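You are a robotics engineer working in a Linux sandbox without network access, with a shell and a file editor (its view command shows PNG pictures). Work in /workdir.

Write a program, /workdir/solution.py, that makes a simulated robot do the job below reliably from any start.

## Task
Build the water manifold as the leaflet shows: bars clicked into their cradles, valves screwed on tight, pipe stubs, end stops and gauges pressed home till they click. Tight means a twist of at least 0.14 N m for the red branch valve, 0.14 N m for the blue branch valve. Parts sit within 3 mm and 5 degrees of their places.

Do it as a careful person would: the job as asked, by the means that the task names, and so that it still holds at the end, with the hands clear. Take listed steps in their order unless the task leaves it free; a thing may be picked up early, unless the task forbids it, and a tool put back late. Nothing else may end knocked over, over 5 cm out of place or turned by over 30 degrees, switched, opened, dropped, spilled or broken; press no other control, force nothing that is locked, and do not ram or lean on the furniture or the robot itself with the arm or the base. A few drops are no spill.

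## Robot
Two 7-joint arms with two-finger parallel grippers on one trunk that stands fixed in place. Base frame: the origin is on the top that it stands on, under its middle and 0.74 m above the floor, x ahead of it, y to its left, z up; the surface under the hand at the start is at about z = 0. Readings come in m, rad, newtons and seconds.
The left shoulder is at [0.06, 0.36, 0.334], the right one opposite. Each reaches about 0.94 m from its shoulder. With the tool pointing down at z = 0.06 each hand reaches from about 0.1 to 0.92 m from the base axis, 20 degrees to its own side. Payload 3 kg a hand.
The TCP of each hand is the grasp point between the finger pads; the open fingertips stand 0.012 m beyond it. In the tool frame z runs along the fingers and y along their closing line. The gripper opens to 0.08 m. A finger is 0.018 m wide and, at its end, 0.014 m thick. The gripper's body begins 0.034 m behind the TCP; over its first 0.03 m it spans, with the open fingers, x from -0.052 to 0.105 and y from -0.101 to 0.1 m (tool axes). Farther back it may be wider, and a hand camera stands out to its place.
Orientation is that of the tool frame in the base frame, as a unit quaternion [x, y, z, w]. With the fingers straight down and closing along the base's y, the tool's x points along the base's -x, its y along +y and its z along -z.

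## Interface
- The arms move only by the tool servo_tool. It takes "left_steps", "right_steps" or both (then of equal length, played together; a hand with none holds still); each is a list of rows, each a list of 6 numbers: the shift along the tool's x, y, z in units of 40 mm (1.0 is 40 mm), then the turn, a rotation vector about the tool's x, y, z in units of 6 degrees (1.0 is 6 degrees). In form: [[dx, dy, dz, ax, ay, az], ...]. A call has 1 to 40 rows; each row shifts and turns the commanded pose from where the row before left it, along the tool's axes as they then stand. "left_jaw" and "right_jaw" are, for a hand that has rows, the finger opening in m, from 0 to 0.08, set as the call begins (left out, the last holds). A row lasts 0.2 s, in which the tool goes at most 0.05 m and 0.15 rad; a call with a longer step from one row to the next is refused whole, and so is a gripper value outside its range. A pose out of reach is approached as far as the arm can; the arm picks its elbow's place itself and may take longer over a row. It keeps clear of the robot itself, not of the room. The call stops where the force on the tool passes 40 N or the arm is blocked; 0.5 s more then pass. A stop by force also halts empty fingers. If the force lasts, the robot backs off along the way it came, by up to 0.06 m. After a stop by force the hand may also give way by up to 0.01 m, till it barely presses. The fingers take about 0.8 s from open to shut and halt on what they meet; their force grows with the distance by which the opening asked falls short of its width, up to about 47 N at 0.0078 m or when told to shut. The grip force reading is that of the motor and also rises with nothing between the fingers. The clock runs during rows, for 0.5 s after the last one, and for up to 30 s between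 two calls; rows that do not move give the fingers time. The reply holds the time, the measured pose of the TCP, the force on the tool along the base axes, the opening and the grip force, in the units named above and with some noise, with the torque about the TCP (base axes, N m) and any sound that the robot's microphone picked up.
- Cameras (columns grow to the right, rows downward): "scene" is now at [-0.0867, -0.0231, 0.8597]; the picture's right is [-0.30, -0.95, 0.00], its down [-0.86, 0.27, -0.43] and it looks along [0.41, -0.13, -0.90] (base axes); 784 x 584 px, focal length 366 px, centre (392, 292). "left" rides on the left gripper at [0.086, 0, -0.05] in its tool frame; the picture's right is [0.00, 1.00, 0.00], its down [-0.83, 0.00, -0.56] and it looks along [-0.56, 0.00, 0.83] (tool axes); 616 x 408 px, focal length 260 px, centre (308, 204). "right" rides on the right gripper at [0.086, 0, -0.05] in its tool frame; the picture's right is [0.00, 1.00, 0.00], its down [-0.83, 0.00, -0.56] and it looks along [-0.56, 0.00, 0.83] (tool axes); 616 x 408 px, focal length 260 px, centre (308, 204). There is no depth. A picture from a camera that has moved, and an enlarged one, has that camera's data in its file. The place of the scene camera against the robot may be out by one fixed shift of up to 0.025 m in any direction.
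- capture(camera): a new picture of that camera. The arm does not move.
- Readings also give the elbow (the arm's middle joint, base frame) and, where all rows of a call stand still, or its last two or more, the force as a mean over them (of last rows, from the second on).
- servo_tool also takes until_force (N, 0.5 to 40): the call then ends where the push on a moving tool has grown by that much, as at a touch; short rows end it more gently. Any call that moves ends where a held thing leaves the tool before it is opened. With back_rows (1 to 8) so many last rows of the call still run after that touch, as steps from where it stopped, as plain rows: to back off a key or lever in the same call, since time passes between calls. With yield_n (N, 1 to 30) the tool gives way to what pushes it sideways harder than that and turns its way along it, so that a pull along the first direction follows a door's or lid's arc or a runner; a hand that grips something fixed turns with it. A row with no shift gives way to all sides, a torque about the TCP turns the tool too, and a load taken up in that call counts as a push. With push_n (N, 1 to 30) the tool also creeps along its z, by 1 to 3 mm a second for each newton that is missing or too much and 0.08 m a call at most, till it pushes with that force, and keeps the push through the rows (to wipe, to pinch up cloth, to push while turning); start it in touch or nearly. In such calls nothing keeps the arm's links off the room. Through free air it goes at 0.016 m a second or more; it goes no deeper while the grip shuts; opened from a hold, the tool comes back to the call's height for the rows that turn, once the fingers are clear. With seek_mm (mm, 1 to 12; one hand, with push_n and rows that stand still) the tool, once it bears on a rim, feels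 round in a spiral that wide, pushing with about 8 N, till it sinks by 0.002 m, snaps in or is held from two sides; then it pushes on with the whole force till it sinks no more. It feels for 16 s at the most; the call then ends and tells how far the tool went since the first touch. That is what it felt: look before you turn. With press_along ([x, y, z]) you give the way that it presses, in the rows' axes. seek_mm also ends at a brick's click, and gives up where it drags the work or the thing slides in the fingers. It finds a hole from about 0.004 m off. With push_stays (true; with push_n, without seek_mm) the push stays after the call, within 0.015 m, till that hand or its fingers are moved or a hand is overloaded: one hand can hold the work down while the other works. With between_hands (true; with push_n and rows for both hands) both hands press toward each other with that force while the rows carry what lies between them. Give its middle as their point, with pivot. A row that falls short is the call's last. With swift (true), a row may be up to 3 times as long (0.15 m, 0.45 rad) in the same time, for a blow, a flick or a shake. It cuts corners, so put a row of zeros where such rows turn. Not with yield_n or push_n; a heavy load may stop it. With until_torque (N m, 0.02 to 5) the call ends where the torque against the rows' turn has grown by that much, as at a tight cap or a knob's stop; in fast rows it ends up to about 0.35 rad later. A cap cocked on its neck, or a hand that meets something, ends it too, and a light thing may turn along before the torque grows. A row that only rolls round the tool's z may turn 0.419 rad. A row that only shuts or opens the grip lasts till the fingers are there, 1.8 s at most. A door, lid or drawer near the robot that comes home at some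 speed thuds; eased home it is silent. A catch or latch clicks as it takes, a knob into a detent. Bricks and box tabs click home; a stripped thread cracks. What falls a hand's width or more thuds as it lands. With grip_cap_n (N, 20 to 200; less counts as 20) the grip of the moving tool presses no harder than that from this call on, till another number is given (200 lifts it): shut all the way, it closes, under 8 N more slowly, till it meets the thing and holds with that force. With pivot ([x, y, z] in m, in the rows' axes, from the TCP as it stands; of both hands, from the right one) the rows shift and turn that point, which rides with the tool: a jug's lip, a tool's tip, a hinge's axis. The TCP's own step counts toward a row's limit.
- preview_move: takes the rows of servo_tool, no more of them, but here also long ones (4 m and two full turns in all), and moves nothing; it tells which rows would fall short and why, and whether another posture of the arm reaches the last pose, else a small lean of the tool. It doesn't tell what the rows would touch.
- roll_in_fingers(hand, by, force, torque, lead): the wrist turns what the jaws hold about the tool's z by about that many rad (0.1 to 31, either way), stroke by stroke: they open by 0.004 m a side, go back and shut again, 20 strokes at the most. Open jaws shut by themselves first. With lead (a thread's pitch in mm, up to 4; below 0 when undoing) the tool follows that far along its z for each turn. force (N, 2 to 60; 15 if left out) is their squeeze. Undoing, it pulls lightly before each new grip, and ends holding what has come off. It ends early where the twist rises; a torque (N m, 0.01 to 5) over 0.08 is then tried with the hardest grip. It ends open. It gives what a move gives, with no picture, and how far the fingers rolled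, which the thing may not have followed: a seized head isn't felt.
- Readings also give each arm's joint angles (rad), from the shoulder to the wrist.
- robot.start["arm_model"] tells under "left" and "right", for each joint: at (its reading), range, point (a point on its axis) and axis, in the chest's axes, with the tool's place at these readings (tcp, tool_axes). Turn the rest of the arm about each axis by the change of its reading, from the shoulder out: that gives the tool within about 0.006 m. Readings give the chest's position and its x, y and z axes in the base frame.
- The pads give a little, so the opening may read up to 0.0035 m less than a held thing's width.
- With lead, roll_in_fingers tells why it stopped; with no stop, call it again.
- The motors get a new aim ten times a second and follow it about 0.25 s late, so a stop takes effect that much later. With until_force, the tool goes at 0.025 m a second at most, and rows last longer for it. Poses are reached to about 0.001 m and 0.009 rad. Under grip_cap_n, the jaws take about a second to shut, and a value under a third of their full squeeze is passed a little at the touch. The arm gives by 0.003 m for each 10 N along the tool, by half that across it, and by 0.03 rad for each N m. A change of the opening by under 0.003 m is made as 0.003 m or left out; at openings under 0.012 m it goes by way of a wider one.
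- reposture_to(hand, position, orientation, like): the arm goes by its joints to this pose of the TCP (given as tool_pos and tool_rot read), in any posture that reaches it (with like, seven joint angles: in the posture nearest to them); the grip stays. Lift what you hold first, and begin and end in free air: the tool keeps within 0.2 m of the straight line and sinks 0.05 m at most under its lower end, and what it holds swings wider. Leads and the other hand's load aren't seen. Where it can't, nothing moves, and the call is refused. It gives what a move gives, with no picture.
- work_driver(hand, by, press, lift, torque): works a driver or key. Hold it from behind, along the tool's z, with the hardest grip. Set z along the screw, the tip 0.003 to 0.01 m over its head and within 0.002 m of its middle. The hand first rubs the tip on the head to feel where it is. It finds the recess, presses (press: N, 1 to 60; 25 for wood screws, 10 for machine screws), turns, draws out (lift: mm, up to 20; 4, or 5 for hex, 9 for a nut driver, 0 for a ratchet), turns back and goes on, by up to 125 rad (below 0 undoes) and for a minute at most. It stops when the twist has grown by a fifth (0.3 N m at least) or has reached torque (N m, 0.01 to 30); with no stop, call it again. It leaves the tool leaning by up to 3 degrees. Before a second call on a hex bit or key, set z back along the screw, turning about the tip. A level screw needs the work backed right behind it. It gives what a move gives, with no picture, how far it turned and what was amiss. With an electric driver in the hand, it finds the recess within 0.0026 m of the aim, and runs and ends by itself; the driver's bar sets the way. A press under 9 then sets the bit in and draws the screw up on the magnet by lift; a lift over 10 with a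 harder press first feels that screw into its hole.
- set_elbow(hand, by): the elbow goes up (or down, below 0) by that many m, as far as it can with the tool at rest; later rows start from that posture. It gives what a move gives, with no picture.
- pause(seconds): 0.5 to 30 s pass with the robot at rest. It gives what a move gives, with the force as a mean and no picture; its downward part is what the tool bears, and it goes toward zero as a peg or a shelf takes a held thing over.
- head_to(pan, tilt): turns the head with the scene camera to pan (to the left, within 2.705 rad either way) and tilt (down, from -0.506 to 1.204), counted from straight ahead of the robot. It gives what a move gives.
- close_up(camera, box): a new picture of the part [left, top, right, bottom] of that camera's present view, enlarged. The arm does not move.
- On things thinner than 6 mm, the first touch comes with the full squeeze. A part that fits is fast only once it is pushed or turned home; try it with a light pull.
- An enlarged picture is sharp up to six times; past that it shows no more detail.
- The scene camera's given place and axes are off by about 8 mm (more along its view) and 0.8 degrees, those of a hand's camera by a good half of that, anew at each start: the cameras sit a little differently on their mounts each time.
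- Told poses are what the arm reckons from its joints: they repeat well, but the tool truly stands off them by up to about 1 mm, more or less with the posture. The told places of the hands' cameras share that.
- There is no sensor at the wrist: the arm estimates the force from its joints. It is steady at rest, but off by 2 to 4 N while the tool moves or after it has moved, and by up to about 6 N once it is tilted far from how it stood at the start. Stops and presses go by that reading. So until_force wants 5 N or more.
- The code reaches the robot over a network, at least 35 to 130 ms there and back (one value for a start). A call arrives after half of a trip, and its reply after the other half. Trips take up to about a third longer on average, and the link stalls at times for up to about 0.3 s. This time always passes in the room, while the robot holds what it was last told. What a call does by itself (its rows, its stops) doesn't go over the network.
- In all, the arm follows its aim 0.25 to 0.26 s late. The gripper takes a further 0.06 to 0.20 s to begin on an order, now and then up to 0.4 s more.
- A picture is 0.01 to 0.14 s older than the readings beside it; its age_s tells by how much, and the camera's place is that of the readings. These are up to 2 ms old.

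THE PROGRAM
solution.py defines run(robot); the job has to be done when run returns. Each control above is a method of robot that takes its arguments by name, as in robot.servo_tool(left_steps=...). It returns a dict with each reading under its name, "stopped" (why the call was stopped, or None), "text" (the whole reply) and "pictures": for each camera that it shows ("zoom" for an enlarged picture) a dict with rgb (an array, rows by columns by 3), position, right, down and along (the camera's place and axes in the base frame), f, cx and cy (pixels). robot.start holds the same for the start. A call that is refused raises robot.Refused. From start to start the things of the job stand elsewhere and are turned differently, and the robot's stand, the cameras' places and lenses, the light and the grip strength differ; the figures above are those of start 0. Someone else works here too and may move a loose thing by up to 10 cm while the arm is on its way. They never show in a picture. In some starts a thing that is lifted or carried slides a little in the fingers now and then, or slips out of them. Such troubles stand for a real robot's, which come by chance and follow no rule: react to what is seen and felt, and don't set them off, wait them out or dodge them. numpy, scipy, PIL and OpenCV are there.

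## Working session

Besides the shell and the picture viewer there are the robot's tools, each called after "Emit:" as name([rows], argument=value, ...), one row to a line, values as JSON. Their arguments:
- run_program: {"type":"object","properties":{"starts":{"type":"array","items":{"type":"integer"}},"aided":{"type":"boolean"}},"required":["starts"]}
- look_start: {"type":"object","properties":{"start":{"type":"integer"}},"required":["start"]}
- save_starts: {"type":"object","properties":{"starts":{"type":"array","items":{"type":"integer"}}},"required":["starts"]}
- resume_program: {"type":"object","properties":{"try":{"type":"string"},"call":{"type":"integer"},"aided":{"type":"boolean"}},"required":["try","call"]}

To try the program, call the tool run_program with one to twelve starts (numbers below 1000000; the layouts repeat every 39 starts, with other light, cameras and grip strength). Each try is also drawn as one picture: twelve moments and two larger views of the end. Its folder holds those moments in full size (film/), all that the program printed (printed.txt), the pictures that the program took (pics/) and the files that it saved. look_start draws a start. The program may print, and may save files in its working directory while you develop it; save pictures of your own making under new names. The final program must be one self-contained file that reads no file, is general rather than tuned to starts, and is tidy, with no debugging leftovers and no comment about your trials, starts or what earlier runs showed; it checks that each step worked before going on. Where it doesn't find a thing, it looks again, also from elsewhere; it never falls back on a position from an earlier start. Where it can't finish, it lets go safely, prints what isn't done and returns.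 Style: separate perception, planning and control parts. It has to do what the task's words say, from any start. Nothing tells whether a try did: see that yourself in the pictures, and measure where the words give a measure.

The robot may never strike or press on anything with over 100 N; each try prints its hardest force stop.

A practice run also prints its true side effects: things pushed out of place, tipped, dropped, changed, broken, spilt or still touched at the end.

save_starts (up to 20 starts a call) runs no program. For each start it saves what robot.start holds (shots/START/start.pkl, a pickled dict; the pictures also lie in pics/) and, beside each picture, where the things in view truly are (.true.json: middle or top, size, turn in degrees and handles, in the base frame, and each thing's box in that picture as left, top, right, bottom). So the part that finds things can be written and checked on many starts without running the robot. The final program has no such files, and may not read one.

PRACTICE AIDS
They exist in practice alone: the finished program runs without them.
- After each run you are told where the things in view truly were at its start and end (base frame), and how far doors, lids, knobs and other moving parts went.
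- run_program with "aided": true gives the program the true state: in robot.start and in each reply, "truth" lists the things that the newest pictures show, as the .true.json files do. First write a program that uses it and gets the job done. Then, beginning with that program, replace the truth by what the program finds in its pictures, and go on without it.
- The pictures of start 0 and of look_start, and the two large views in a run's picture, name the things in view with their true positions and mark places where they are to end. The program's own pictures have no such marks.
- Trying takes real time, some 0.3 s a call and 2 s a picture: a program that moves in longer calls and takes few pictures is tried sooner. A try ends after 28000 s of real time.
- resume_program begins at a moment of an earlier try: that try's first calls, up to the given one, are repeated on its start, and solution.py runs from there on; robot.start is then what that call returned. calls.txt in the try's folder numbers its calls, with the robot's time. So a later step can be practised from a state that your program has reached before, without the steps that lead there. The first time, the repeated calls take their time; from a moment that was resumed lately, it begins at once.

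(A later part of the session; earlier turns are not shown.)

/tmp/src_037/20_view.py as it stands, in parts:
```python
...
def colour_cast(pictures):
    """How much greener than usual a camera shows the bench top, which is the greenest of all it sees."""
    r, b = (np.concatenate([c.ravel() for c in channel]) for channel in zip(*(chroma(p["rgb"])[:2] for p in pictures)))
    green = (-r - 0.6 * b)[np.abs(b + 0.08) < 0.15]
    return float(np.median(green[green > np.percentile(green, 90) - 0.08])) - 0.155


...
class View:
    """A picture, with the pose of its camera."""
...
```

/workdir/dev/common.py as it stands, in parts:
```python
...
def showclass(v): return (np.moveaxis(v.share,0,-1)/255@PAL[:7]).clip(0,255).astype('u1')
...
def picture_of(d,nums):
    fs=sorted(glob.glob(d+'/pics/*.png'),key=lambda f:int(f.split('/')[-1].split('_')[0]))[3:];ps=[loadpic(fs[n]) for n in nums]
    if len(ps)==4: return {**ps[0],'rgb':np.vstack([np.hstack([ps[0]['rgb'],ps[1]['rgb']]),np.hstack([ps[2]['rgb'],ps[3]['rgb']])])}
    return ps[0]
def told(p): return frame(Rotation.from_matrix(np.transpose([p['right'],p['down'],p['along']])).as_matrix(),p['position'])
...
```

```bash
cd /workdir && cat src/20_view.py src/26_find.py
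```

```text
# ======================================================================================
# Perception: pictures
# ======================================================================================

def soft(x):
    return np.clip(0.5 + x, 0, 1)


def chroma(rgb):
    """Log ratios of red and blue to green, and the smoothed picture."""
    smooth = cv2.GaussianBlur(rgb.astype(np.float32), (0, 0), 0.8)
    log = np.log(smooth + 6)
    return log[..., 0] - log[..., 1], log[..., 2] - log[..., 1], smooth


def colour_cast(pictures):
    """How much greener than usual a camera shows the bench top, which is the greenest of all it sees."""
    r, b = (np.concatenate([c.ravel() for c in channel]) for channel in zip(*(chroma(p["rgb"])[:2] for p in pictures)))
    green = (-r - 0.6 * b)[np.abs(b + 0.08) < 0.15]
    return float(np.median(green[green > np.percentile(green, 90) - 0.08])) - 0.155


def classify(rgb, cast):
    """The share of each colour class in each pixel; glare may be brass as well as wood."""
    r, b, smooth = chroma(rgb)
    r, b, level = r + 0.6 * cast, b + 0.66 * cast, smooth.mean(-1) + 6
    glare = soft((smooth[..., :2].min(-1) - 228) / 20)
    share = np.zeros((7,) + r.shape, np.float32)
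    rest = np.ones_like(r)
    for colour, evidence in ((RED, (r + 0.3 * b - 0.32) / 0.16), (BLUE, (b - 0.5 * r - 0.36) / 0.2),
                             (BRASS, (0.5 * r - b - 0.45 * np.maximum(r, 0) - 0.43) / 0.1),
                             (BENCH, (-r - 0.6 * b - 0.07 - 0.4 * glare) / 0.06), (WOOD, (r - b - 0.2) / 0.1)):
        share[colour] = rest * soft(evidence)
        rest = rest - share[colour]
    share[BRASS] += glare * share[WOOD]
    small = [cv2.resize(m, None, fx=0.125, fy=0.125, interpolation=cv2.INTER_AREA)
             for m in (share[BENCH] * level, share[BENCH])]
    lit, weight = (cv2.GaussianBlur(m, (0, 0), len(m) / 8) + 0.02 * m.mean() for m in small)
    bench = cv2.resize((lit + 0.01) / (weight + 1e-4), r.shape[::-1])
    share[WHITE] = rest * np.maximum(soft((level / bench - 1.2) / 0.4), glare)
    share[GREY] = rest - share[WHITE]
    return share


class View:
    """A picture, with the pose of its camera."""

    def __init__(self, picture, pose, cast=0.0):
        self.pose = pose
        self.f, self.centre = picture["f"], np.array([picture["cx"], picture["cy"]]) - 0.5
        self.rgb = picture["rgb"]
        self.share = (255 * classify(self.rgb, cast)).clip(0, 255).round().astype(np.uint8)
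        self.size = np.array(self.rgb.shape[1::-1])
        self.screen = np.full(self.rgb.shape[:2], np.inf, np.float32)

    @property
    def eye(self):
        return self.pose[:3, 3]

    def local(self, points):
        return (np.asarray(points) - self.eye) @ self.pose[:3, :3]

    def project(self, points):
        p = self.local(points)
        return p[..., :2] / np.maximum(p[..., 2:], 0.005) * self.f + self.centre

    def rays(self, pixels):
        xy = (np.asarray(pixels) - self.centre) / self.f
        return unit(np.concatenate([xy, np.ones_like(xy[..., :1])], -1) @ self.pose[:3, :3].T)

    def contains(self, pixels, border=0):
        return ((pixels >= border) & (pixels <= self.size - 1 - border)).all(-1)

    def mask_robot(self, fingers, balls):
        """Notes where the hand's own fingers and other parts of the robot hide the room."""
        self.screen[:] = np.inf
        depths = self.local(balls[:, :3])[:, 2]
        for k in np.argsort(-depths):
            if depths[k] > balls[k, 3] + 0.02:
                cv2.circle(self.screen, self.project(balls[k, :3]).astype(int).tolist(),
                           int(balls[k, 3] * self.f / depths[k]), float(np.linalg.norm(balls[k, :3] - self.eye)), -1)
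        for corners in fingers:
            ring = cv2.convexHull(self.project(corners).astype(np.int32))
            cv2.fillConvexPoly(self.screen, ring, 0.0)
            cv2.polylines(self.screen, [ring], True, 0.0, int(0.03 * self.f))

    def shows(self, points, border=0):
        """Whether points lie in the picture with nothing of the robot before them."""
        pixels = self.project(points)
        u, v = np.moveaxis(np.clip(pixels.round(), 0, self.size - 1).astype(int), -1, 0)
        return self.contains(pixels, border) & (self.screen[v, u] > np.linalg.norm(points - self.eye, axis=-1))

    def steep(self, points, least=0.4):
        """Whether the camera looks down on points steeply enough to tell where they lie."""
        return unit(self.eye - points)[..., 2] > least

    def true_to_colour(self, thing):
        """Whether a thing is seen from high enough for its colours to count; at a flat angle they fade."""
        return self.steep(thing.middle, 0.62)

    def sample(self, pixels):
        """Colour shares at an array (n x m x 2) of pixel places."""
        where = np.ascontiguousarray(pixels, np.float32)
        return np.stack([cv2.remap(layer, where, None, cv2.INTER_LINEAR, borderMode=cv2.BORDER_REPLICATE)
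                         for layer in self.share], -1) / np.float32(255)

    def trace(self, pixels, things):
        """What each pixel meets first: distance, index of the thing (-1: none), solid, colour."""
        rays = self.rays(pixels)
        depth = np.full(len(rays), np.inf)
        owner, solid = np.full((2, len(rays)), -1)
        colour = np.full(len(rays), BENCH)
        for k, thing in enumerate(things):
            to_middle = thing.middle - self.eye
            near = np.flatnonzero(to_middle @ to_middle - (rays @ to_middle) ** 2 < thing.shape.radius ** 2)
            if len(near):
                t = thing.shape.hit(carry(inverse(thing.pose), self.eye), rays[near] @ thing.pose[:3, :3])
                first = t.min(1) < depth[near]
                near, t = near[first], t[first]
                depth[near], owner[near], solid[near] = t.min(1), k, t.argmin(1)
                colour[near] = thing.shape.colours[solid[near]]
        return depth, owner, solid, colour


# ======================================================================================
# Perception: finding things
# ======================================================================================

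# By how much a new guess must outdo what was seen before; only its small studs tell which way up a bar is.
TRUST = {"bar": 1.02, "end stop": 1.4}


class Sheet:
    """A view laid flat on a level just above the bench, for matching stencils of the parts."""
    CELL, LEVEL, PAD = 2 * MM, 0.02, 130

    def __init__(self, view, area, known, see_through=False):
        self.eye, self.origin = view.eye, np.asarray(area[0]) - self.PAD * self.CELL
        x, y = np.meshgrid(*(np.arange(a, b, self.CELL) for a, b in zip(*area)))
        points = np.stack([x, y, np.full_like(x, self.LEVEL)], -1)
        share = view.sample(view.project(points)) * (view.shows(points) & view.steep(points))[..., None]
        self.share = np.pad(share, ((self.PAD, self.PAD), (self.PAD, self.PAD), (0, 0)))
        for thing in known:
            self.blank(thing, see_through and thing.kind != "leaflet")

    def cells(self, points):
        """Where points appear on the sheet."""
        ray = points - self.eye
        on_level = self.eye + ray * (self.LEVEL - self.eye[2]) / np.minimum(ray[..., 2:], -0.01)
        return (on_level[..., :2] - self.origin) / self.CELL

    def blank(self, thing, own_colours=False):
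        """Wipes a thing off the sheet, or only the colours that it may show itself."""
        shown = {WOOD: [], BRASS: [BRASS, WHITE], RED: [RED, BRASS], BLUE: [BLUE, WHITE]} if own_colours else {}
        for solid in thing.shape.solids:
            ring = cv2.convexHull(self.cells(carry(thing.pose, solid.corners)).round().astype(np.int32))
            mask = np.zeros(self.share.shape[:2], np.uint8)
            cv2.fillConvexPoly(mask, ring, 1)
            cv2.polylines(mask, [ring], True, 1, 2)
            self.share[mask > 0] *= ~np.isin(range(7), shown.get(solid.colour, range(7)))

    def stencil(self, shape, pose, colours):
        """Weights for each colour, with a rim that should not show it, and the corner cell."""
        corners = [carry(pose, s.corners) for s in shape.solids]
        cells = [self.cells(c) for c in corners]
        low = np.concatenate(cells).min(0).astype(int) - 4
        size = np.concatenate(cells).max(0).astype(int) + 5 - low
        label = np.zeros(size[::-1] * 2, np.uint8)
        for k in np.argsort([-np.linalg.norm(c.mean(0) - self.eye) for c in corners]):
            ring = cv2.convexHull((cells[k] - low + 0.25).astype(np.float32) * 2)
            cv2.fillConvexPoly(label, (ring * 16).astype(np.int32), int(shape.colours[k]), shift=4)
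        rim = cv2.dilate(label, np.ones((11, 11))).astype(bool) & ~cv2.dilate(label, np.ones((3, 3))).astype(bool)
        weights = np.stack([TELLING[c] * (label == c) - 0.6 / len(colours) * rim for c in colours], -1)
        return cv2.resize(weights.astype(np.float32), size.tolist(), interpolation=cv2.INTER_AREA), low

    def matches(self, kind, colour, rests, low, high):
        """For each way of resting, the best place with the middle between two cells: (gain, thing, rest)."""
        shape = shape_of(kind, colour)
        colours = [c for c in set(shape.colours) if TELLING[c] > 0]
        middle = (low + high) // 2
        place = self.origin + middle * self.CELL
        x0, y0 = np.maximum(low - self.PAD, 0)
        evidence = (self.share[y0:high[1] + self.PAD, x0:high[0] + self.PAD] @ LIKENESS[colours].T).clip(-1, 1)
        found = []
        for rest in rests:
            best = (0.0, None, rest)
            for yaw in rest.yaws:
                pose = shift(*place) @ spin(EZ, yaw) @ rest.pose
                weights, corner = self.stencil(shape, pose, colours)
                x, y = corner + low - middle - (x0, y0)
                width, height = weights.shape[1::-1] + high - low
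                window = evidence[max(y, 0):y + height, max(x, 0):x + width]
                if window.shape[:2] == (height, width):
                    _, score, _, at = cv2.minMaxLoc(cv2.matchTemplate(window, weights, cv2.TM_CCORR))
                    gain = score - 0.35 * np.abs(weights).sum()
                    if gain > best[0]:
                        best = (gain, Thing(kind, colour, shift(*(at + low - middle) * self.CELL) @ pose), rest)
            if best[1]:
                found.append(best)
        return found

    def blobs(self, colours):
        """Patches of these colours: first cell, last cell, and the area of each colour (m2)."""
        mask = (self.share[..., colours].sum(-1) > 0.5).astype(np.uint8)
        mask = cv2.morphologyEx(mask, cv2.MORPH_CLOSE, np.ones((3, 3)))
        count, labels, stats, _ = cv2.connectedComponentsWithStats(cv2.morphologyEx(mask, cv2.MORPH_OPEN, np.ones((3, 3))))
        for k in range(1, count):
            x, y, w, h, cells = stats[k]
            if cells >= 40:
                inside = cv2.dilate((labels[y - 3:y + h + 3, x - 3:x + w + 3] == k).astype(np.uint8), np.ones((7, 7)))
                areas = self.share[y - 3:y + h + 3, x - 3:x + w + 3][inside > 0].sum(0) * self.CELL ** 2
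                yield np.array([x, y]), np.array([x + w, y + h]), areas

    def guesses(self, kinds):
        """Explains the sheet's coloured patches by things of these kinds: lists of rivals, the best first."""
        colours = list({c for kind in kinds for c in shape_of(*kind).colours if TELLING[c] > 0})
        found, tried = [], set()
        for _ in range(5):
            for low, high, areas in [b for b in self.blobs(colours) if (*b[0], *b[1]) not in tried]:
                matches = sorted((m for kind, colour in kinds if could_be(kind, colour, areas)
                                  for m in self.matches(kind, colour, rest_poses(kind), low, high)), key=lambda m: -m[0])
                if not matches:
                    tried.add((*low, *high))
                    continue
                rivals = []
                for gain, thing, rest in matches[:4]:
                    if (high - low).max() * self.CELL > 2 * thing.shape.radius + 0.04:
                        cell = ((thing.middle[:2] - self.origin) / self.CELL).astype(int)
                        closer = self.matches(thing.kind, thing.colour, [rest], cell - 8, cell + 8)
                        thing = closer[0][1] if closer else thing
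                    rivals += [thing] * int(gain > 0.55 * matches[0][0])
                found.append(rivals)
                self.blank(rivals[0])
        return found


def could_be(kind, colour, areas):
    """Whether a patch holds enough of the colours that a kind of thing must show (mm2)."""
    needs = {"board": {WOOD: 15000}, "rack": {WOOD: 2000}, "bar": {BRASS: 2000, colour: 300},
             "valve": {BRASS: 250, colour: 50}, "end stop": {BRASS: 200}, "gauge": {}}.get(kind, {colour: 400})
    if kind == "gauge" and areas[WHITE] < 300 * MM ** 2:
        needs = {BRASS: 200}
    return all(areas[c] > a * MM ** 2 for c, a in needs.items())


def overlap(a, b):
    """Whether two things would take up the same room; a stub may stand in a rack."""
    if np.linalg.norm(a.middle - b.middle) > a.shape.radius + b.shape.radius:
        return False
    if "rack" in (a.kind, b.kind) and (a.racked or b.racked):
        return False
    points = np.r_[a.shape.points, a.shape.cores]
    return b.shape.distance(carry(inverse(b.pose) @ a.pose, points)).min() < -4.5 * MM


def merit(thing, views, others, least):
    """How much of the pictures a thing explains; 0 unless one of them bears it out this well."""
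    ratings = [agreement(thing, [view], others) for view in views]
    if max(score * (shown > 0.3) for score, _, shown in ratings) < least:
        return 0.0
    if min(score * (shown > 0.7) for score, _, shown in ratings) < -0.5:
        return 0.0
    odd = thing.axis[2] < -0.5 or (thing.kind in ROUND and thing.axis[2] < 0.9)
    rolled = thing.kind == "valve" and abs(thing.pose[2, 0]) > 0.3
    gains = [(score - 0.2) * size / ((view.eye - thing.middle) ** 2).sum() for view, (score, size, _) in zip(views, ratings)]
    return (0.8 if odd else 0.9 if rolled else 1.0) * sum(gains)


def choose(rated, known):
    """The best of some rated things that have room beside each other and the known ones."""
    found = []
    for gain, thing in sorted(rated, key=lambda r: -r[0]):
        if gain > 0 and not any(overlap(thing, o) for o in known + found):
            found.append(thing)
    return found


def check_end_stop(stop, views, others):
    """Tells whether a thing looks like an end stop, and finds out how it rests.

    Its outline is much the same every way, but its open end has a dark ring and bore.
    """
    view = min(views, key=lambda view: np.linalg.norm(view.eye - stop.middle))
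    others = [thing for thing in others if thing is not stop and thing.kind != "leaflet"]
    if agreement(stop, [view], others)[2] < 0.85 or not view.true_to_colour(stop):
        return True
    across = np.arange(-26, 27) * MM
    pixels = view.project(stop.middle + np.stack(np.meshgrid(across, across), -1) @ view.pose[:3, :2].T).astype(np.float32)
    level = cv2.remap(view.rgb[..., 0].astype(np.float32), pixels, None, cv2.INTER_LINEAR)
    gleam, pixels = view.sample(pixels)[..., BRASS] * np.sqrt(level), pixels.reshape(-1, 2)
    gleam *= (view.trace(pixels, others)[3] != BRASS).reshape(gleam.shape)
    shape, shades = end_stop_shading()

    def likeness(pose):
        solids = view.trace(pixels, [Thing(stop.kind, stop.colour, pose, shape)])[2].reshape(gleam.shape)
        upside_down = pose[2, 2] < -0.9  # then it shows more shades than the pattern has
        return cv2.matchTemplate(gleam, shades[solids[5:-5, 5:-5]], cv2.TM_CCOEFF_NORMED).max() + 0.025 * upside_down
    on_spot = shift(*stop.middle[:2], stop.points[:, 2].min())
    best = max((on_spot @ spin(EZ, yaw) @ rest.pose for rest in rest_poses(stop.kind) for yaw in rest.yaws), key=likeness)
    if likeness(best) > likeness(stop.pose) + 0.015:
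        stop.pose = best
        fit_on_bench(stop, views, others)
    return likeness(stop.pose) > 0.69


def discover(views, kinds, known, area, former=()):
    """The things of some kinds (with their colours) beside the known ones; former ones may stay."""
    rated = []
    for thing in former:
        fit_on_bench(thing, views, known + list(former))
        rated.append((TRUST.get(thing.kind, 1.08) * merit(thing, views, known + list(former), 0.25), thing))
    for view in views:
        guesses = Sheet(view, area, known).guesses(kinds)
        for thing in itertools.chain(*guesses):
            others = known + [rivals[0] for rivals in guesses if not overlap(rivals[0], thing)]
            support = fit_on_bench(thing, [view], others)
            if support > (0.5 if thing.kind == "gauge" else 0.25) and within(thing.middle, area, 0.01):
                rated.append((merit(thing, views, others, 0.55), thing))
    found = choose(rated, known)
    found = [t for k, t in enumerate(found) if t in former or merit(t, views, known + found[:k], 0.4) > 0]
    return [t for t in found if t.kind != "end stop" or check_end_stop(t, views, known + found)]


def find_board(view, known):
    """The board in a view, told from other wood by its cradles; None if it isn't there."""
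    for board in discover([view], [("board", WOOD)], known, ((0.05, -0.6), (0.6, 0.6))):
        score, _, shown = agreement(Thing("board", WOOD, board.pose, Shape(board.shape.solids[1:])), [view], known)
        if score > 0.5 and shown > 0.45:
            return board
    return None


def find_stray(kind, colour, views, known, area):
    """A part that has fallen onto other things, and may lie at any height and slope; None if there is none."""
    def fitness(thing):
        score, size, _ = agreement(thing, views, known)
        return (score - 0.2) * size
    starts, rated = [], []
    for view in views:
        for guess in itertools.chain(*Sheet(view, area, known, see_through=True).guesses([(kind, colour)])):
            ray = (view.eye - guess.middle) / (view.eye - guess.middle)[2]
            raised_guesses = [Thing(kind, colour, shift(*height * ray) @ guess.pose) for height in np.arange(0, 0.1, 0.012)]
            starts.append(max(((fitness(t), t) for t in raised_guesses), key=lambda r: r[0]))
    for _, start in sorted(starts, key=lambda r: -r[0])[:6]:
        across = unit(np.cross(start.pose[:3, 0] if kind == "bar" else start.axis, EZ) + 1e-6 * EX)
        for slope in np.array([0, 1, -1]) * (10 if kind == "bar" else 35) * DEG:
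            thing = Thing(kind, colour, spin(across, slope, start.middle) @ start.pose)
            support = fit_freely(thing, views, known)
            if support > 0.3 and thing.points[:, 2].min() > -4 * MM:
                rated.append((support * merit(thing, views, known, 0.5), thing))
    return next(iter(choose(rated, known)), None)


def at_rest(kind, pose, floor):
    """The pose in which a thing comes to rest on a level floor, let go just above it."""
    def tilt(rest):
        up = rest.pose[2, :3]
        return np.arccos(np.clip(up @ pose[2, :3], -1, 1)) if kind not in ROUND else abs(np.arccos(up[2]) - np.arccos(pose[2, 2].clip(-1, 1)))
    shape, rest = shape_of(kind, RED), min(rest_poses(kind), key=tilt)
    middle = carry(pose, shape.middle)
    along = np.argmin(np.abs(rest.pose[2, :3])) if abs(rest.pose[2, 2]) > 0.9 else 2
    yaw = heading(pose[:3, along]) - heading(rest.pose[:3, along])
    return shift(*middle[:2], floor) @ spin(EZ, yaw) @ rest.pose


def stubs_in(rack, views, known, former):
    """The stubs in a rack's holes, new ones taken for short; former ones stay unless the pictures deny them."""
    views, found = [view for view in views if view.true_to_colour(rack)], []
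    for x in RACK_HOLES:
        rivals = {colour: Thing("short stub", colour, rack.pose @ shift(x, 0, RACK_FLOOR)) for colour in ROWS}
        same = next((stub for stub in former if overlap(stub, rivals[RED])), None)
        others = known + without(former, same)
        score, _, shown = agreement(rivals[same.colour], views, others) if same else (-1, 0, 1)
        if score > -0.3 or shown < 0.4:
            same.pose = rivals[RED].pose
            found.append(same)
        elif views:
            found += choose([(merit(stub, views, others, 0.5), stub) for stub in rivals.values()], known)
    return found


def told_by_length(stubs, colour, views, known):
    """The racked stubs of one colour, the long one being that whose upper end the pictures bear out best."""
    def gain(stub):
        usable = [view for view in views if view.true_to_colour(stub)]
        score, size, _ = agreement(Thing("long stub", colour, stub.pose, upper_end), usable, known + short)
        return (score - 0.5) * size + 150 * MM ** 2 * (stub.kind == "long stub")
    upper_end = Shape([rod(colour, 8, *np.array(list(LENGTHS.values())) / MM)], 3 * MM)
    short = [Thing("short stub", stub.colour, stub.pose) for stub in stubs]
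    stubs = [stub for stub in stubs if stub.colour == colour]
    left, tallest = PARTS - Counter((t.kind, t.colour) for t in known), max(stubs, key=gain, default=None)
    has_long = stubs and left["long stub", colour] and (gain(tallest) > 0 or len(stubs) > left["short stub", colour])
    kinds = ["long stub" if has_long and stub is tallest else "short stub" for stub in stubs]
    return [stub if stub.kind == kind else Thing(kind, colour, stub.pose) for stub, kind in zip(stubs, kinds)]


def find_leaflet(views, board):
    """The leaflet behind the board: the pose in which its card's rim parts pale from coloured."""
    corners = shape_of("leaflet", WHITE).solids[0].corners[[0, 2, 3, 1]]
    share = np.linspace(0.02, 0.98, 16)[:, None, None]
    rim = corners + share * (np.roll(corners, -1, 0) - corners)
    inward = unit(np.roll(corners, -2, 0) - np.roll(corners, -1, 0))
    best = np.array([board.pose[0, 3] + 0.24, board.pose[1, 3], 0.0])
    for step, counts in ((0.016, (9, 13, 8)), (0.006, (3, 3, 3)), (0.003, (3, 3, 3))):
        tries = best + step * np.array(list(itertools.product(*(range(-n, n + 1) for n in counts)))) * (1, 1, 3)
        poses = frame(rot(EZ, tries[:, 2]), tries * (1, 1, 0))
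        inner, outer = (carry(poses, (rim + side * step * inward).reshape(-1, 3)) for side in (1, -1))
        score = np.zeros(len(tries))
        for view in views:
            pale = [view.sample(view.project(p)) @ np.array([0, 0, 0, 0, 0, 1, 0.7]) for p in (inner, outer)]
            score += ((pale[0] - pale[1]) * (view.shows(inner) & view.shows(outer))).sum(1)
        best = tries[score.argmax()]
    return Thing("leaflet", WHITE, poses[score.argmax()]) if score.max() > 8 else None
```

```bash
cd /workdir && cat > /tmp/a.py <<'EOF'
import sys;sys.path.insert(0,'/workdir/dev')
from common import *
d='/workdir/runs/037_start47';ims=[]
for k in range(4):
    p=picture_of(d,list(range(4*k,4*k+4)));cast=colour_cast([p]);v=View(p,told(p),cast);print(cast)
    ims+=[cv2.resize(p['rgb'][...,::-1],None,fx=.6,fy=.6,interpolation=cv2.INTER_AREA),cv2.resize(showclass(v),None,fx=.6,fy=.6,interpolation=cv2.INTER_AREA)]
cv2.imwrite('/tmp/m.png',np.vstack([np.hstack(ims[i:i+2]) for i in (0,2,4)]))
EOF
python3 /tmp/a.py; cat src/30_scene.py src/12_parts.py
```

```text
-0.025903879404067992
-0.025969101786613463
0.004553050994873048
0.004732863306999208


# ======================================================================================
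# Perception: what is known of the room
# ======================================================================================

class Camera:
    """A hand camera, with what has been learnt of its pose on the tool and of its colours."""

    def __init__(self, picture, tool):
        axes = Rotation.from_matrix(np.transpose([picture["right"], picture["down"], picture["along"]]))
        self.on_tool, self.cast = inverse(tool) @ frame(axes.as_matrix(), picture["position"]), 0.0

    def view(self, shot):
        view = View(shot.picture, shot.tool @ self.on_tool, self.cast)
        fingers = hand_shape(round(shot.opening / MM)).solids[:4]
        view.mask_robot([carry(shot.tool, finger.corners) for finger in fingers], shot.balls)
        return view

    def calibrate(self, far, near, board):
        """Learns from fine shots of the bench and near shots of the board; gives the views of the former."""
        self.cast = colour_cast([shot.picture for shot in far + near])
        self.on_tool = fit_to_fingers([shot.picture for shot in far], np.mean([shot.opening for shot in far]), self.on_tool)
        views = [self.view(shot) for shot in far + near]
        self.on_tool = fit_to_board(views, board, self.on_tool)
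        return views[:len(far)]

    def overhead(self, place, yaws):
        """Tool poses that hold the camera at a place, looking straight down."""
        return frame(rot(EZ, yaws) @ np.diag([1.0, -1.0, -1.0]), place) @ inverse(self.on_tool)


@dataclass
class Shot:
    """A picture, with the pose and the opening of its hand, and the balls that cover the arms."""
    picture: dict
    tool: np.ndarray
    opening: float
    balls: np.ndarray


class Scene:
    """The things in the room: fixed ones, loose ones, and those mounted on the board."""

    def __init__(self, feet):
        self.fixed = [Thing("mast", ANY, np.eye(4))] + [Thing("arm foot", ANY, frame(p=foot)) for foot in feet]
        self.unseen = [Thing(kind, ANY, np.eye(4)) for kind in ("clutter", "back of the bench")]
        self.board, self.loose, self.mounted = None, [], []
        self.bench = np.array([(-0.06, -0.42), (0.8, 0.42)])

    @property
    def things(self):
        return self.fixed + self.mounted + self.loose

    def set_board(self, board):
        self.board = board
        self.fixed.append(board)
        self.bench = board.pose[:2, 3] + np.array([(-0.375, -0.675), (0.515, 0.675)])

    def area(self, middle, reach):
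        """The part of the bench round a place, or all of it."""
        return self.bench if middle is None else np.clip(middle[:2] + np.array([[-reach], [reach]]), *self.bench)

    def update(self, views, middle=None, reach=0.0, held=()):
        """Brings the loose things, or those round one place, up to date with new pictures."""
        def known():
            return self.things + list(held)

        def in_sight(thing):
            usable = [view for view in views if view.true_to_colour(thing)]
            return within(thing.middle, self.area(middle, reach)) and agreement(thing, usable, known())[2] > 0.4
        stubs = [t for t in self.loose if t.racked]
        former = [t for t in self.loose if not t.racked and in_sight(t)]
        self.loose = [t for t in self.loose if t not in former + stubs]
        area = self.area(middle, reach + 0.12)
        self.loose += discover(views, [("rack", WOOD)], known() + stubs, area, [t for t in former if t.kind == "rack"])
        stubs = [stub for rack in self.loose if rack.kind == "rack" for stub in stubs_in(rack, views, known(), stubs)]
        former = [t for t in former if t.kind != "rack"]
        self.loose += [stub for colour in ROWS for stub in told_by_length(stubs, colour, views, known() + former)]
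        self.loose += discover(views, list(PARTS), known(), area, former)

    def confirm(self, thing, views):
        """Fits one loose thing to new pictures, and tells whether they bear it out."""
        support = fit_on_bench(thing, views, self.things)
        if support > 0.35 and not any(view.true_to_colour(thing) for view in views):
            return True
        return merit(thing, views, self.things, 0.25) > 0

    def add_strays(self, views, middle=None, reach=0.0):
        """Seeks the missing parts on top of the other things."""
        for kind, colour in self.missing():
            stray = find_stray(kind, colour, views, self.things, self.area(middle, reach))
            self.loose += [stray] if stray else []

    def missing(self):
        return PARTS - Counter((t.kind, t.colour) for t in self.things)

    def on_board(self, thing):
        return self.board.shape.distance(carry(inverse(self.board.pose), [(*thing.middle[:2], BOARD_TOP / 2)]))[0] < 0


# ======================================================================================
# The things of the job
# ======================================================================================

ROWS = {RED: -47.3 * MM, BLUE: 47.3 * MM}  # the bars' places across the board
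BOARD_TOP, CRADLE_FLOOR = 12 * MM, 20 * MM
STUD_PITCH = 80 * MM
BAR_TOP, STUD_TOP, VALVE_TOP = 28 * MM, 40 * MM, 58 * MM
RACK_HOLES, RACK_FLOOR, RACK_TOP = (-60 * MM, 0.0, 60 * MM), 5 * MM, 25 * MM
LENGTHS = {"short stub": 70 * MM, "long stub": 100 * MM}
PARTS = Counter({("end stop", BRASS): 4, ("gauge", WHITE): 2, **{
    (kind, colour): count for colour in ROWS for kind, count in
    (("bar", 1), ("valve", 3), ("short stub", 2), ("long stub", 1))}})
ROUND = ("short stub", "long stub", "end stop", "gauge")
ON_SIDE = spin(EY, np.pi / 2)  # lays a thing's z along x


def board_shape():
    solids = [box(WOOD, (-88.3, 88.3), (-150, 150), (0, 12))]
    for (colour, x), end in itertools.product(ROWS.items(), (1, -1)):
        at = shift(x / MM)
        solids += [box(colour, (-19, 19), (end * 90.8, end * 120.4), (12, 19.5), at),
                   box(colour, (-19, 19), (end * 116, end * 120.4), (19.5, 30.3), at)]
        solids += [box(colour, (side * 14.8, side * 19), (end * 90.8, end * 116), (19.5, 35), at) for side in (1, -1)]
    return Shape(solids, 5 * MM)


def bar_shape(colour):
    ends = (-114, -50, -30, 30, 50, 114)
    section = [(side * y, 14 + up * z) for y, z in ((14, 11.5), (13.3, 13.3), (11.5, 14)) for side in (1, -1) for up in (1, -1)]
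    solids = [Solid(colour if k % 2 else BRASS, [(x, y, z) for x in ends[k:k + 2] for y, z in section]) for k in range(5)]
    return Shape(solids + [rod(BRASS, 10.25, 28, 40, 16, shift(x)) for x in (-80, 0, 80)])


def valve_shape(colour):
    """The lever stands out along x."""
    return Shape([rod(BRASS, 16.17, 0, 14, 6), rod(BRASS, 12.9, 14, 39), rod(BRASS, 12, 39, 53.3),
                  rod(colour, 12.6, 53.3, 58), rod(BRASS, 9.6, 57, 58.1),
                  rod(ANY, 8, 57.5, 58.2, 12), rod(ANY, 10.5, -0.05, 1, 12),
                  rod(BRASS, 4.2, 12, 18, 8, shift(z=28) @ ON_SIDE),
                  Solid(colour, [(x, y * (5 - cut), 28 + z * (15.3 - cut)) for x, cut in
                                 ((18, 1.2), (19.3, 0), (22.9, 0), (24.2, 1.2)) for y in (1, -1) for z in (1, -1)])])


@functools.cache
def end_stop_shading():
    """An end stop's lip, ring, bore and body, and how bright these and the bench round them look."""
    solids = [rod(BRASS, 12.3, 0, 1.4), rod(BRASS, 12.4, 1.4, 4.4), rod(BRASS, 8.2, -0.1, 1),
              lathe(BRASS, [(12.3, 4.4), (12.4, 22.5), (10.2, 25)])]
    return Shape(solids), np.array([1, 0.1, 0.65, 0.9, 0], np.float32)


def leaflet_shape():
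    """The card, which faces -x, and the room that its easel takes."""
    card = box(WHITE, (0, 1), (-214, 214), (0, 306), shift(z=2) @ spin(EY, 30 * DEG))
    easel = Solid(ANY, [(x, y, z) for x, z in ((2, 0), (155, 265), (170, 0)) for y in (-212, 212)])
    return Shape([card, easel], 8 * MM)


def arm_foot_shape():
    """The fixed foot of an arm with the column above it, a little larger than it is."""
    plate = [(x, side * y, z) for x, y in ((78, 20), (60, 55), (10, 83), (-60, 100), (-160, 66))
             for side in (1, -1) for z in (0, 25)]
    hood = lathe(ANY, [(74, 0), (74, 60), (64, 145)], 16).corners / MM
    return Shape([Solid(ANY, np.r_[plate, hood, [(-130, 55, 115), (-130, -55, 115)]]), rod(ANY, 63, 145, 250, 16)], 7 * MM)


def mast_shape():
    """The post of the scene camera, with room for its head."""
    neck = Solid(ANY, [(x, y, z) for front, z in ((42, 70), (16, 220)) for x in (-170, front) for y in (-40, 40)])
    return Shape([rod(ANY, 54, 0, 70, 12), neck, box(ANY, (-170, 20), (-40, 40), (220, 700)),
                  box(ANY, (-200, 40), (-130, 130), (700, 960))], 12 * MM)


@functools.cache
def shape_of(kind, colour):
    if kind in LENGTHS:
        length = LENGTHS[kind] / MM
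        return Shape([rod(colour, 8, 0, length), rod(ANY, 6, -0.02, 1, 12), rod(ANY, 6, length - 1, length + 0.02, 12)], 3 * MM)
    return {"board": board_shape,
            "leaflet": leaflet_shape,
            "arm foot": arm_foot_shape,
            "mast": mast_shape,
            "clutter": lambda: Shape([box(ANY, (-60, 840), (-950, 950), (105, 110))], 25 * MM),
            "back of the bench": lambda: Shape([Solid(ANY, [(x, y, z) for y in (-620, 620) for x, z in
                                                            ((500, 110), (590, 275), (840, 275))])], 25 * MM),
            "bar": lambda: bar_shape(colour),
            "valve": lambda: valve_shape(colour),
            "rack": lambda: Shape([box(WOOD, (-85.3, 85.3), (-22.8, 22.8), (0, 24.5))]),
            "end stop": lambda: Shape([rod(ANY, 12.4, 0, 3.5), lathe(BRASS, [(12.3, 3.5), (12.4, 22.5), (10.2, 25)])]),
            "gauge": lambda: Shape([rod(ANY, 12.4, 0, 3.5), rod(BRASS, 12.2, 3.5, 25), rod(ANY, 20.9, 25, 39),
                                    rod(WHITE, 20.5, 39, 40)])}[kind]()


@dataclass
class Rest:
    """A way to rest on the bench, with the turns in which it is worth trying."""
    pose: np.ndarray
    yaws: np.ndarray


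@functools.cache
def rest_poses(kind):
    def resting(turn, turns=2 * np.pi, step=15 * DEG):
        shape = shape_of(kind, RED)
        x, y, _ = carry(turn, shape.middle)
        return Rest(shift(-x, -y, -carry(turn, shape.corners)[:, 2].min()) @ turn, np.arange(0, turns - 1e-6, step))
    upright, over = np.eye(4), spin(EX, np.pi)
    if kind == "bar":
        return [resting(upright, np.pi, 4 * DEG), resting(spin(EX, np.pi / 2), step=4 * DEG)]
    if kind == "valve":
        return [resting(upright, step=30 * DEG), resting(over, step=30 * DEG)] + [
            resting(ON_SIDE @ spin(EZ, roll * DEG)) for roll in (90, -90, 150, -150, 60, -60)]
    if kind in LENGTHS:
        return [resting(ON_SIDE, np.pi, 8 * DEG), resting(upright, DEG)]
    if kind in ("end stop", "gauge"):
        tilt = spin(EY, -19 * DEG if kind == "gauge" else 0)
        return [resting(upright, DEG), resting(over, DEG), resting(tilt @ ON_SIDE, step=20 * DEG)]
    return [resting(upright, np.pi, 5 * DEG) if kind == "rack" else resting(upright, step=6 * DEG)]


@dataclass(eq=False)
class Thing:
    """Something in the room, with its pose in the base frame."""
    kind: str
    colour: int
    pose: np.ndarray
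    shape: Shape = None

    def __post_init__(self):
        self.shape = self.shape or shape_of(self.kind, self.colour)

    def __str__(self):
        return {RED: "red ", BLUE: "blue "}.get(self.colour, "") + self.kind

    @property
    def middle(self):
        return carry(self.pose, self.shape.middle)

    @property
    def axis(self):
        return self.pose[:3, 2]

    @property
    def points(self):
        return carry(self.pose, self.shape.points)

    @property
    def racked(self):
        return self.kind in LENGTHS and self.axis[2] > 0.9 and self.pose[2, 3] > RACK_FLOOR / 2


@functools.cache
def hand_shape(opening_mm):
    """The gripper in the tool's frame: two fingers, body, box and camera."""
    solids = []
    for side in (1, -1):
        def finger(outline):
            return Solid(ANY, [(x * half, side * (opening_mm / 2 + y), z) for half, y, z in outline for x in (1, -1)])
        solids += [finger([(9, y, z) for y in (0, 14.3) for z in (-6, 12)]),
                   finger([(9.5, 4, -6), (9.5, 15.5, -2), (10.5, 26.5, -20), (10.5, 26.5, -34), (10.5, 9, -34)])]
    return Shape(solids + [box(ANY, (-21, 21), (-104, 104), (-112, -34)), box(ANY, (-53, -21), (-17, 17), (-82, -44)),
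                           box(ANY, (21, 80), (-6, 6), (-100, -68)),
                           box(ANY, (-13, 13), (-15, 15), (-13, 13), shift(93, 0, -66) @ spin(EY, -34 * DEG))])
```

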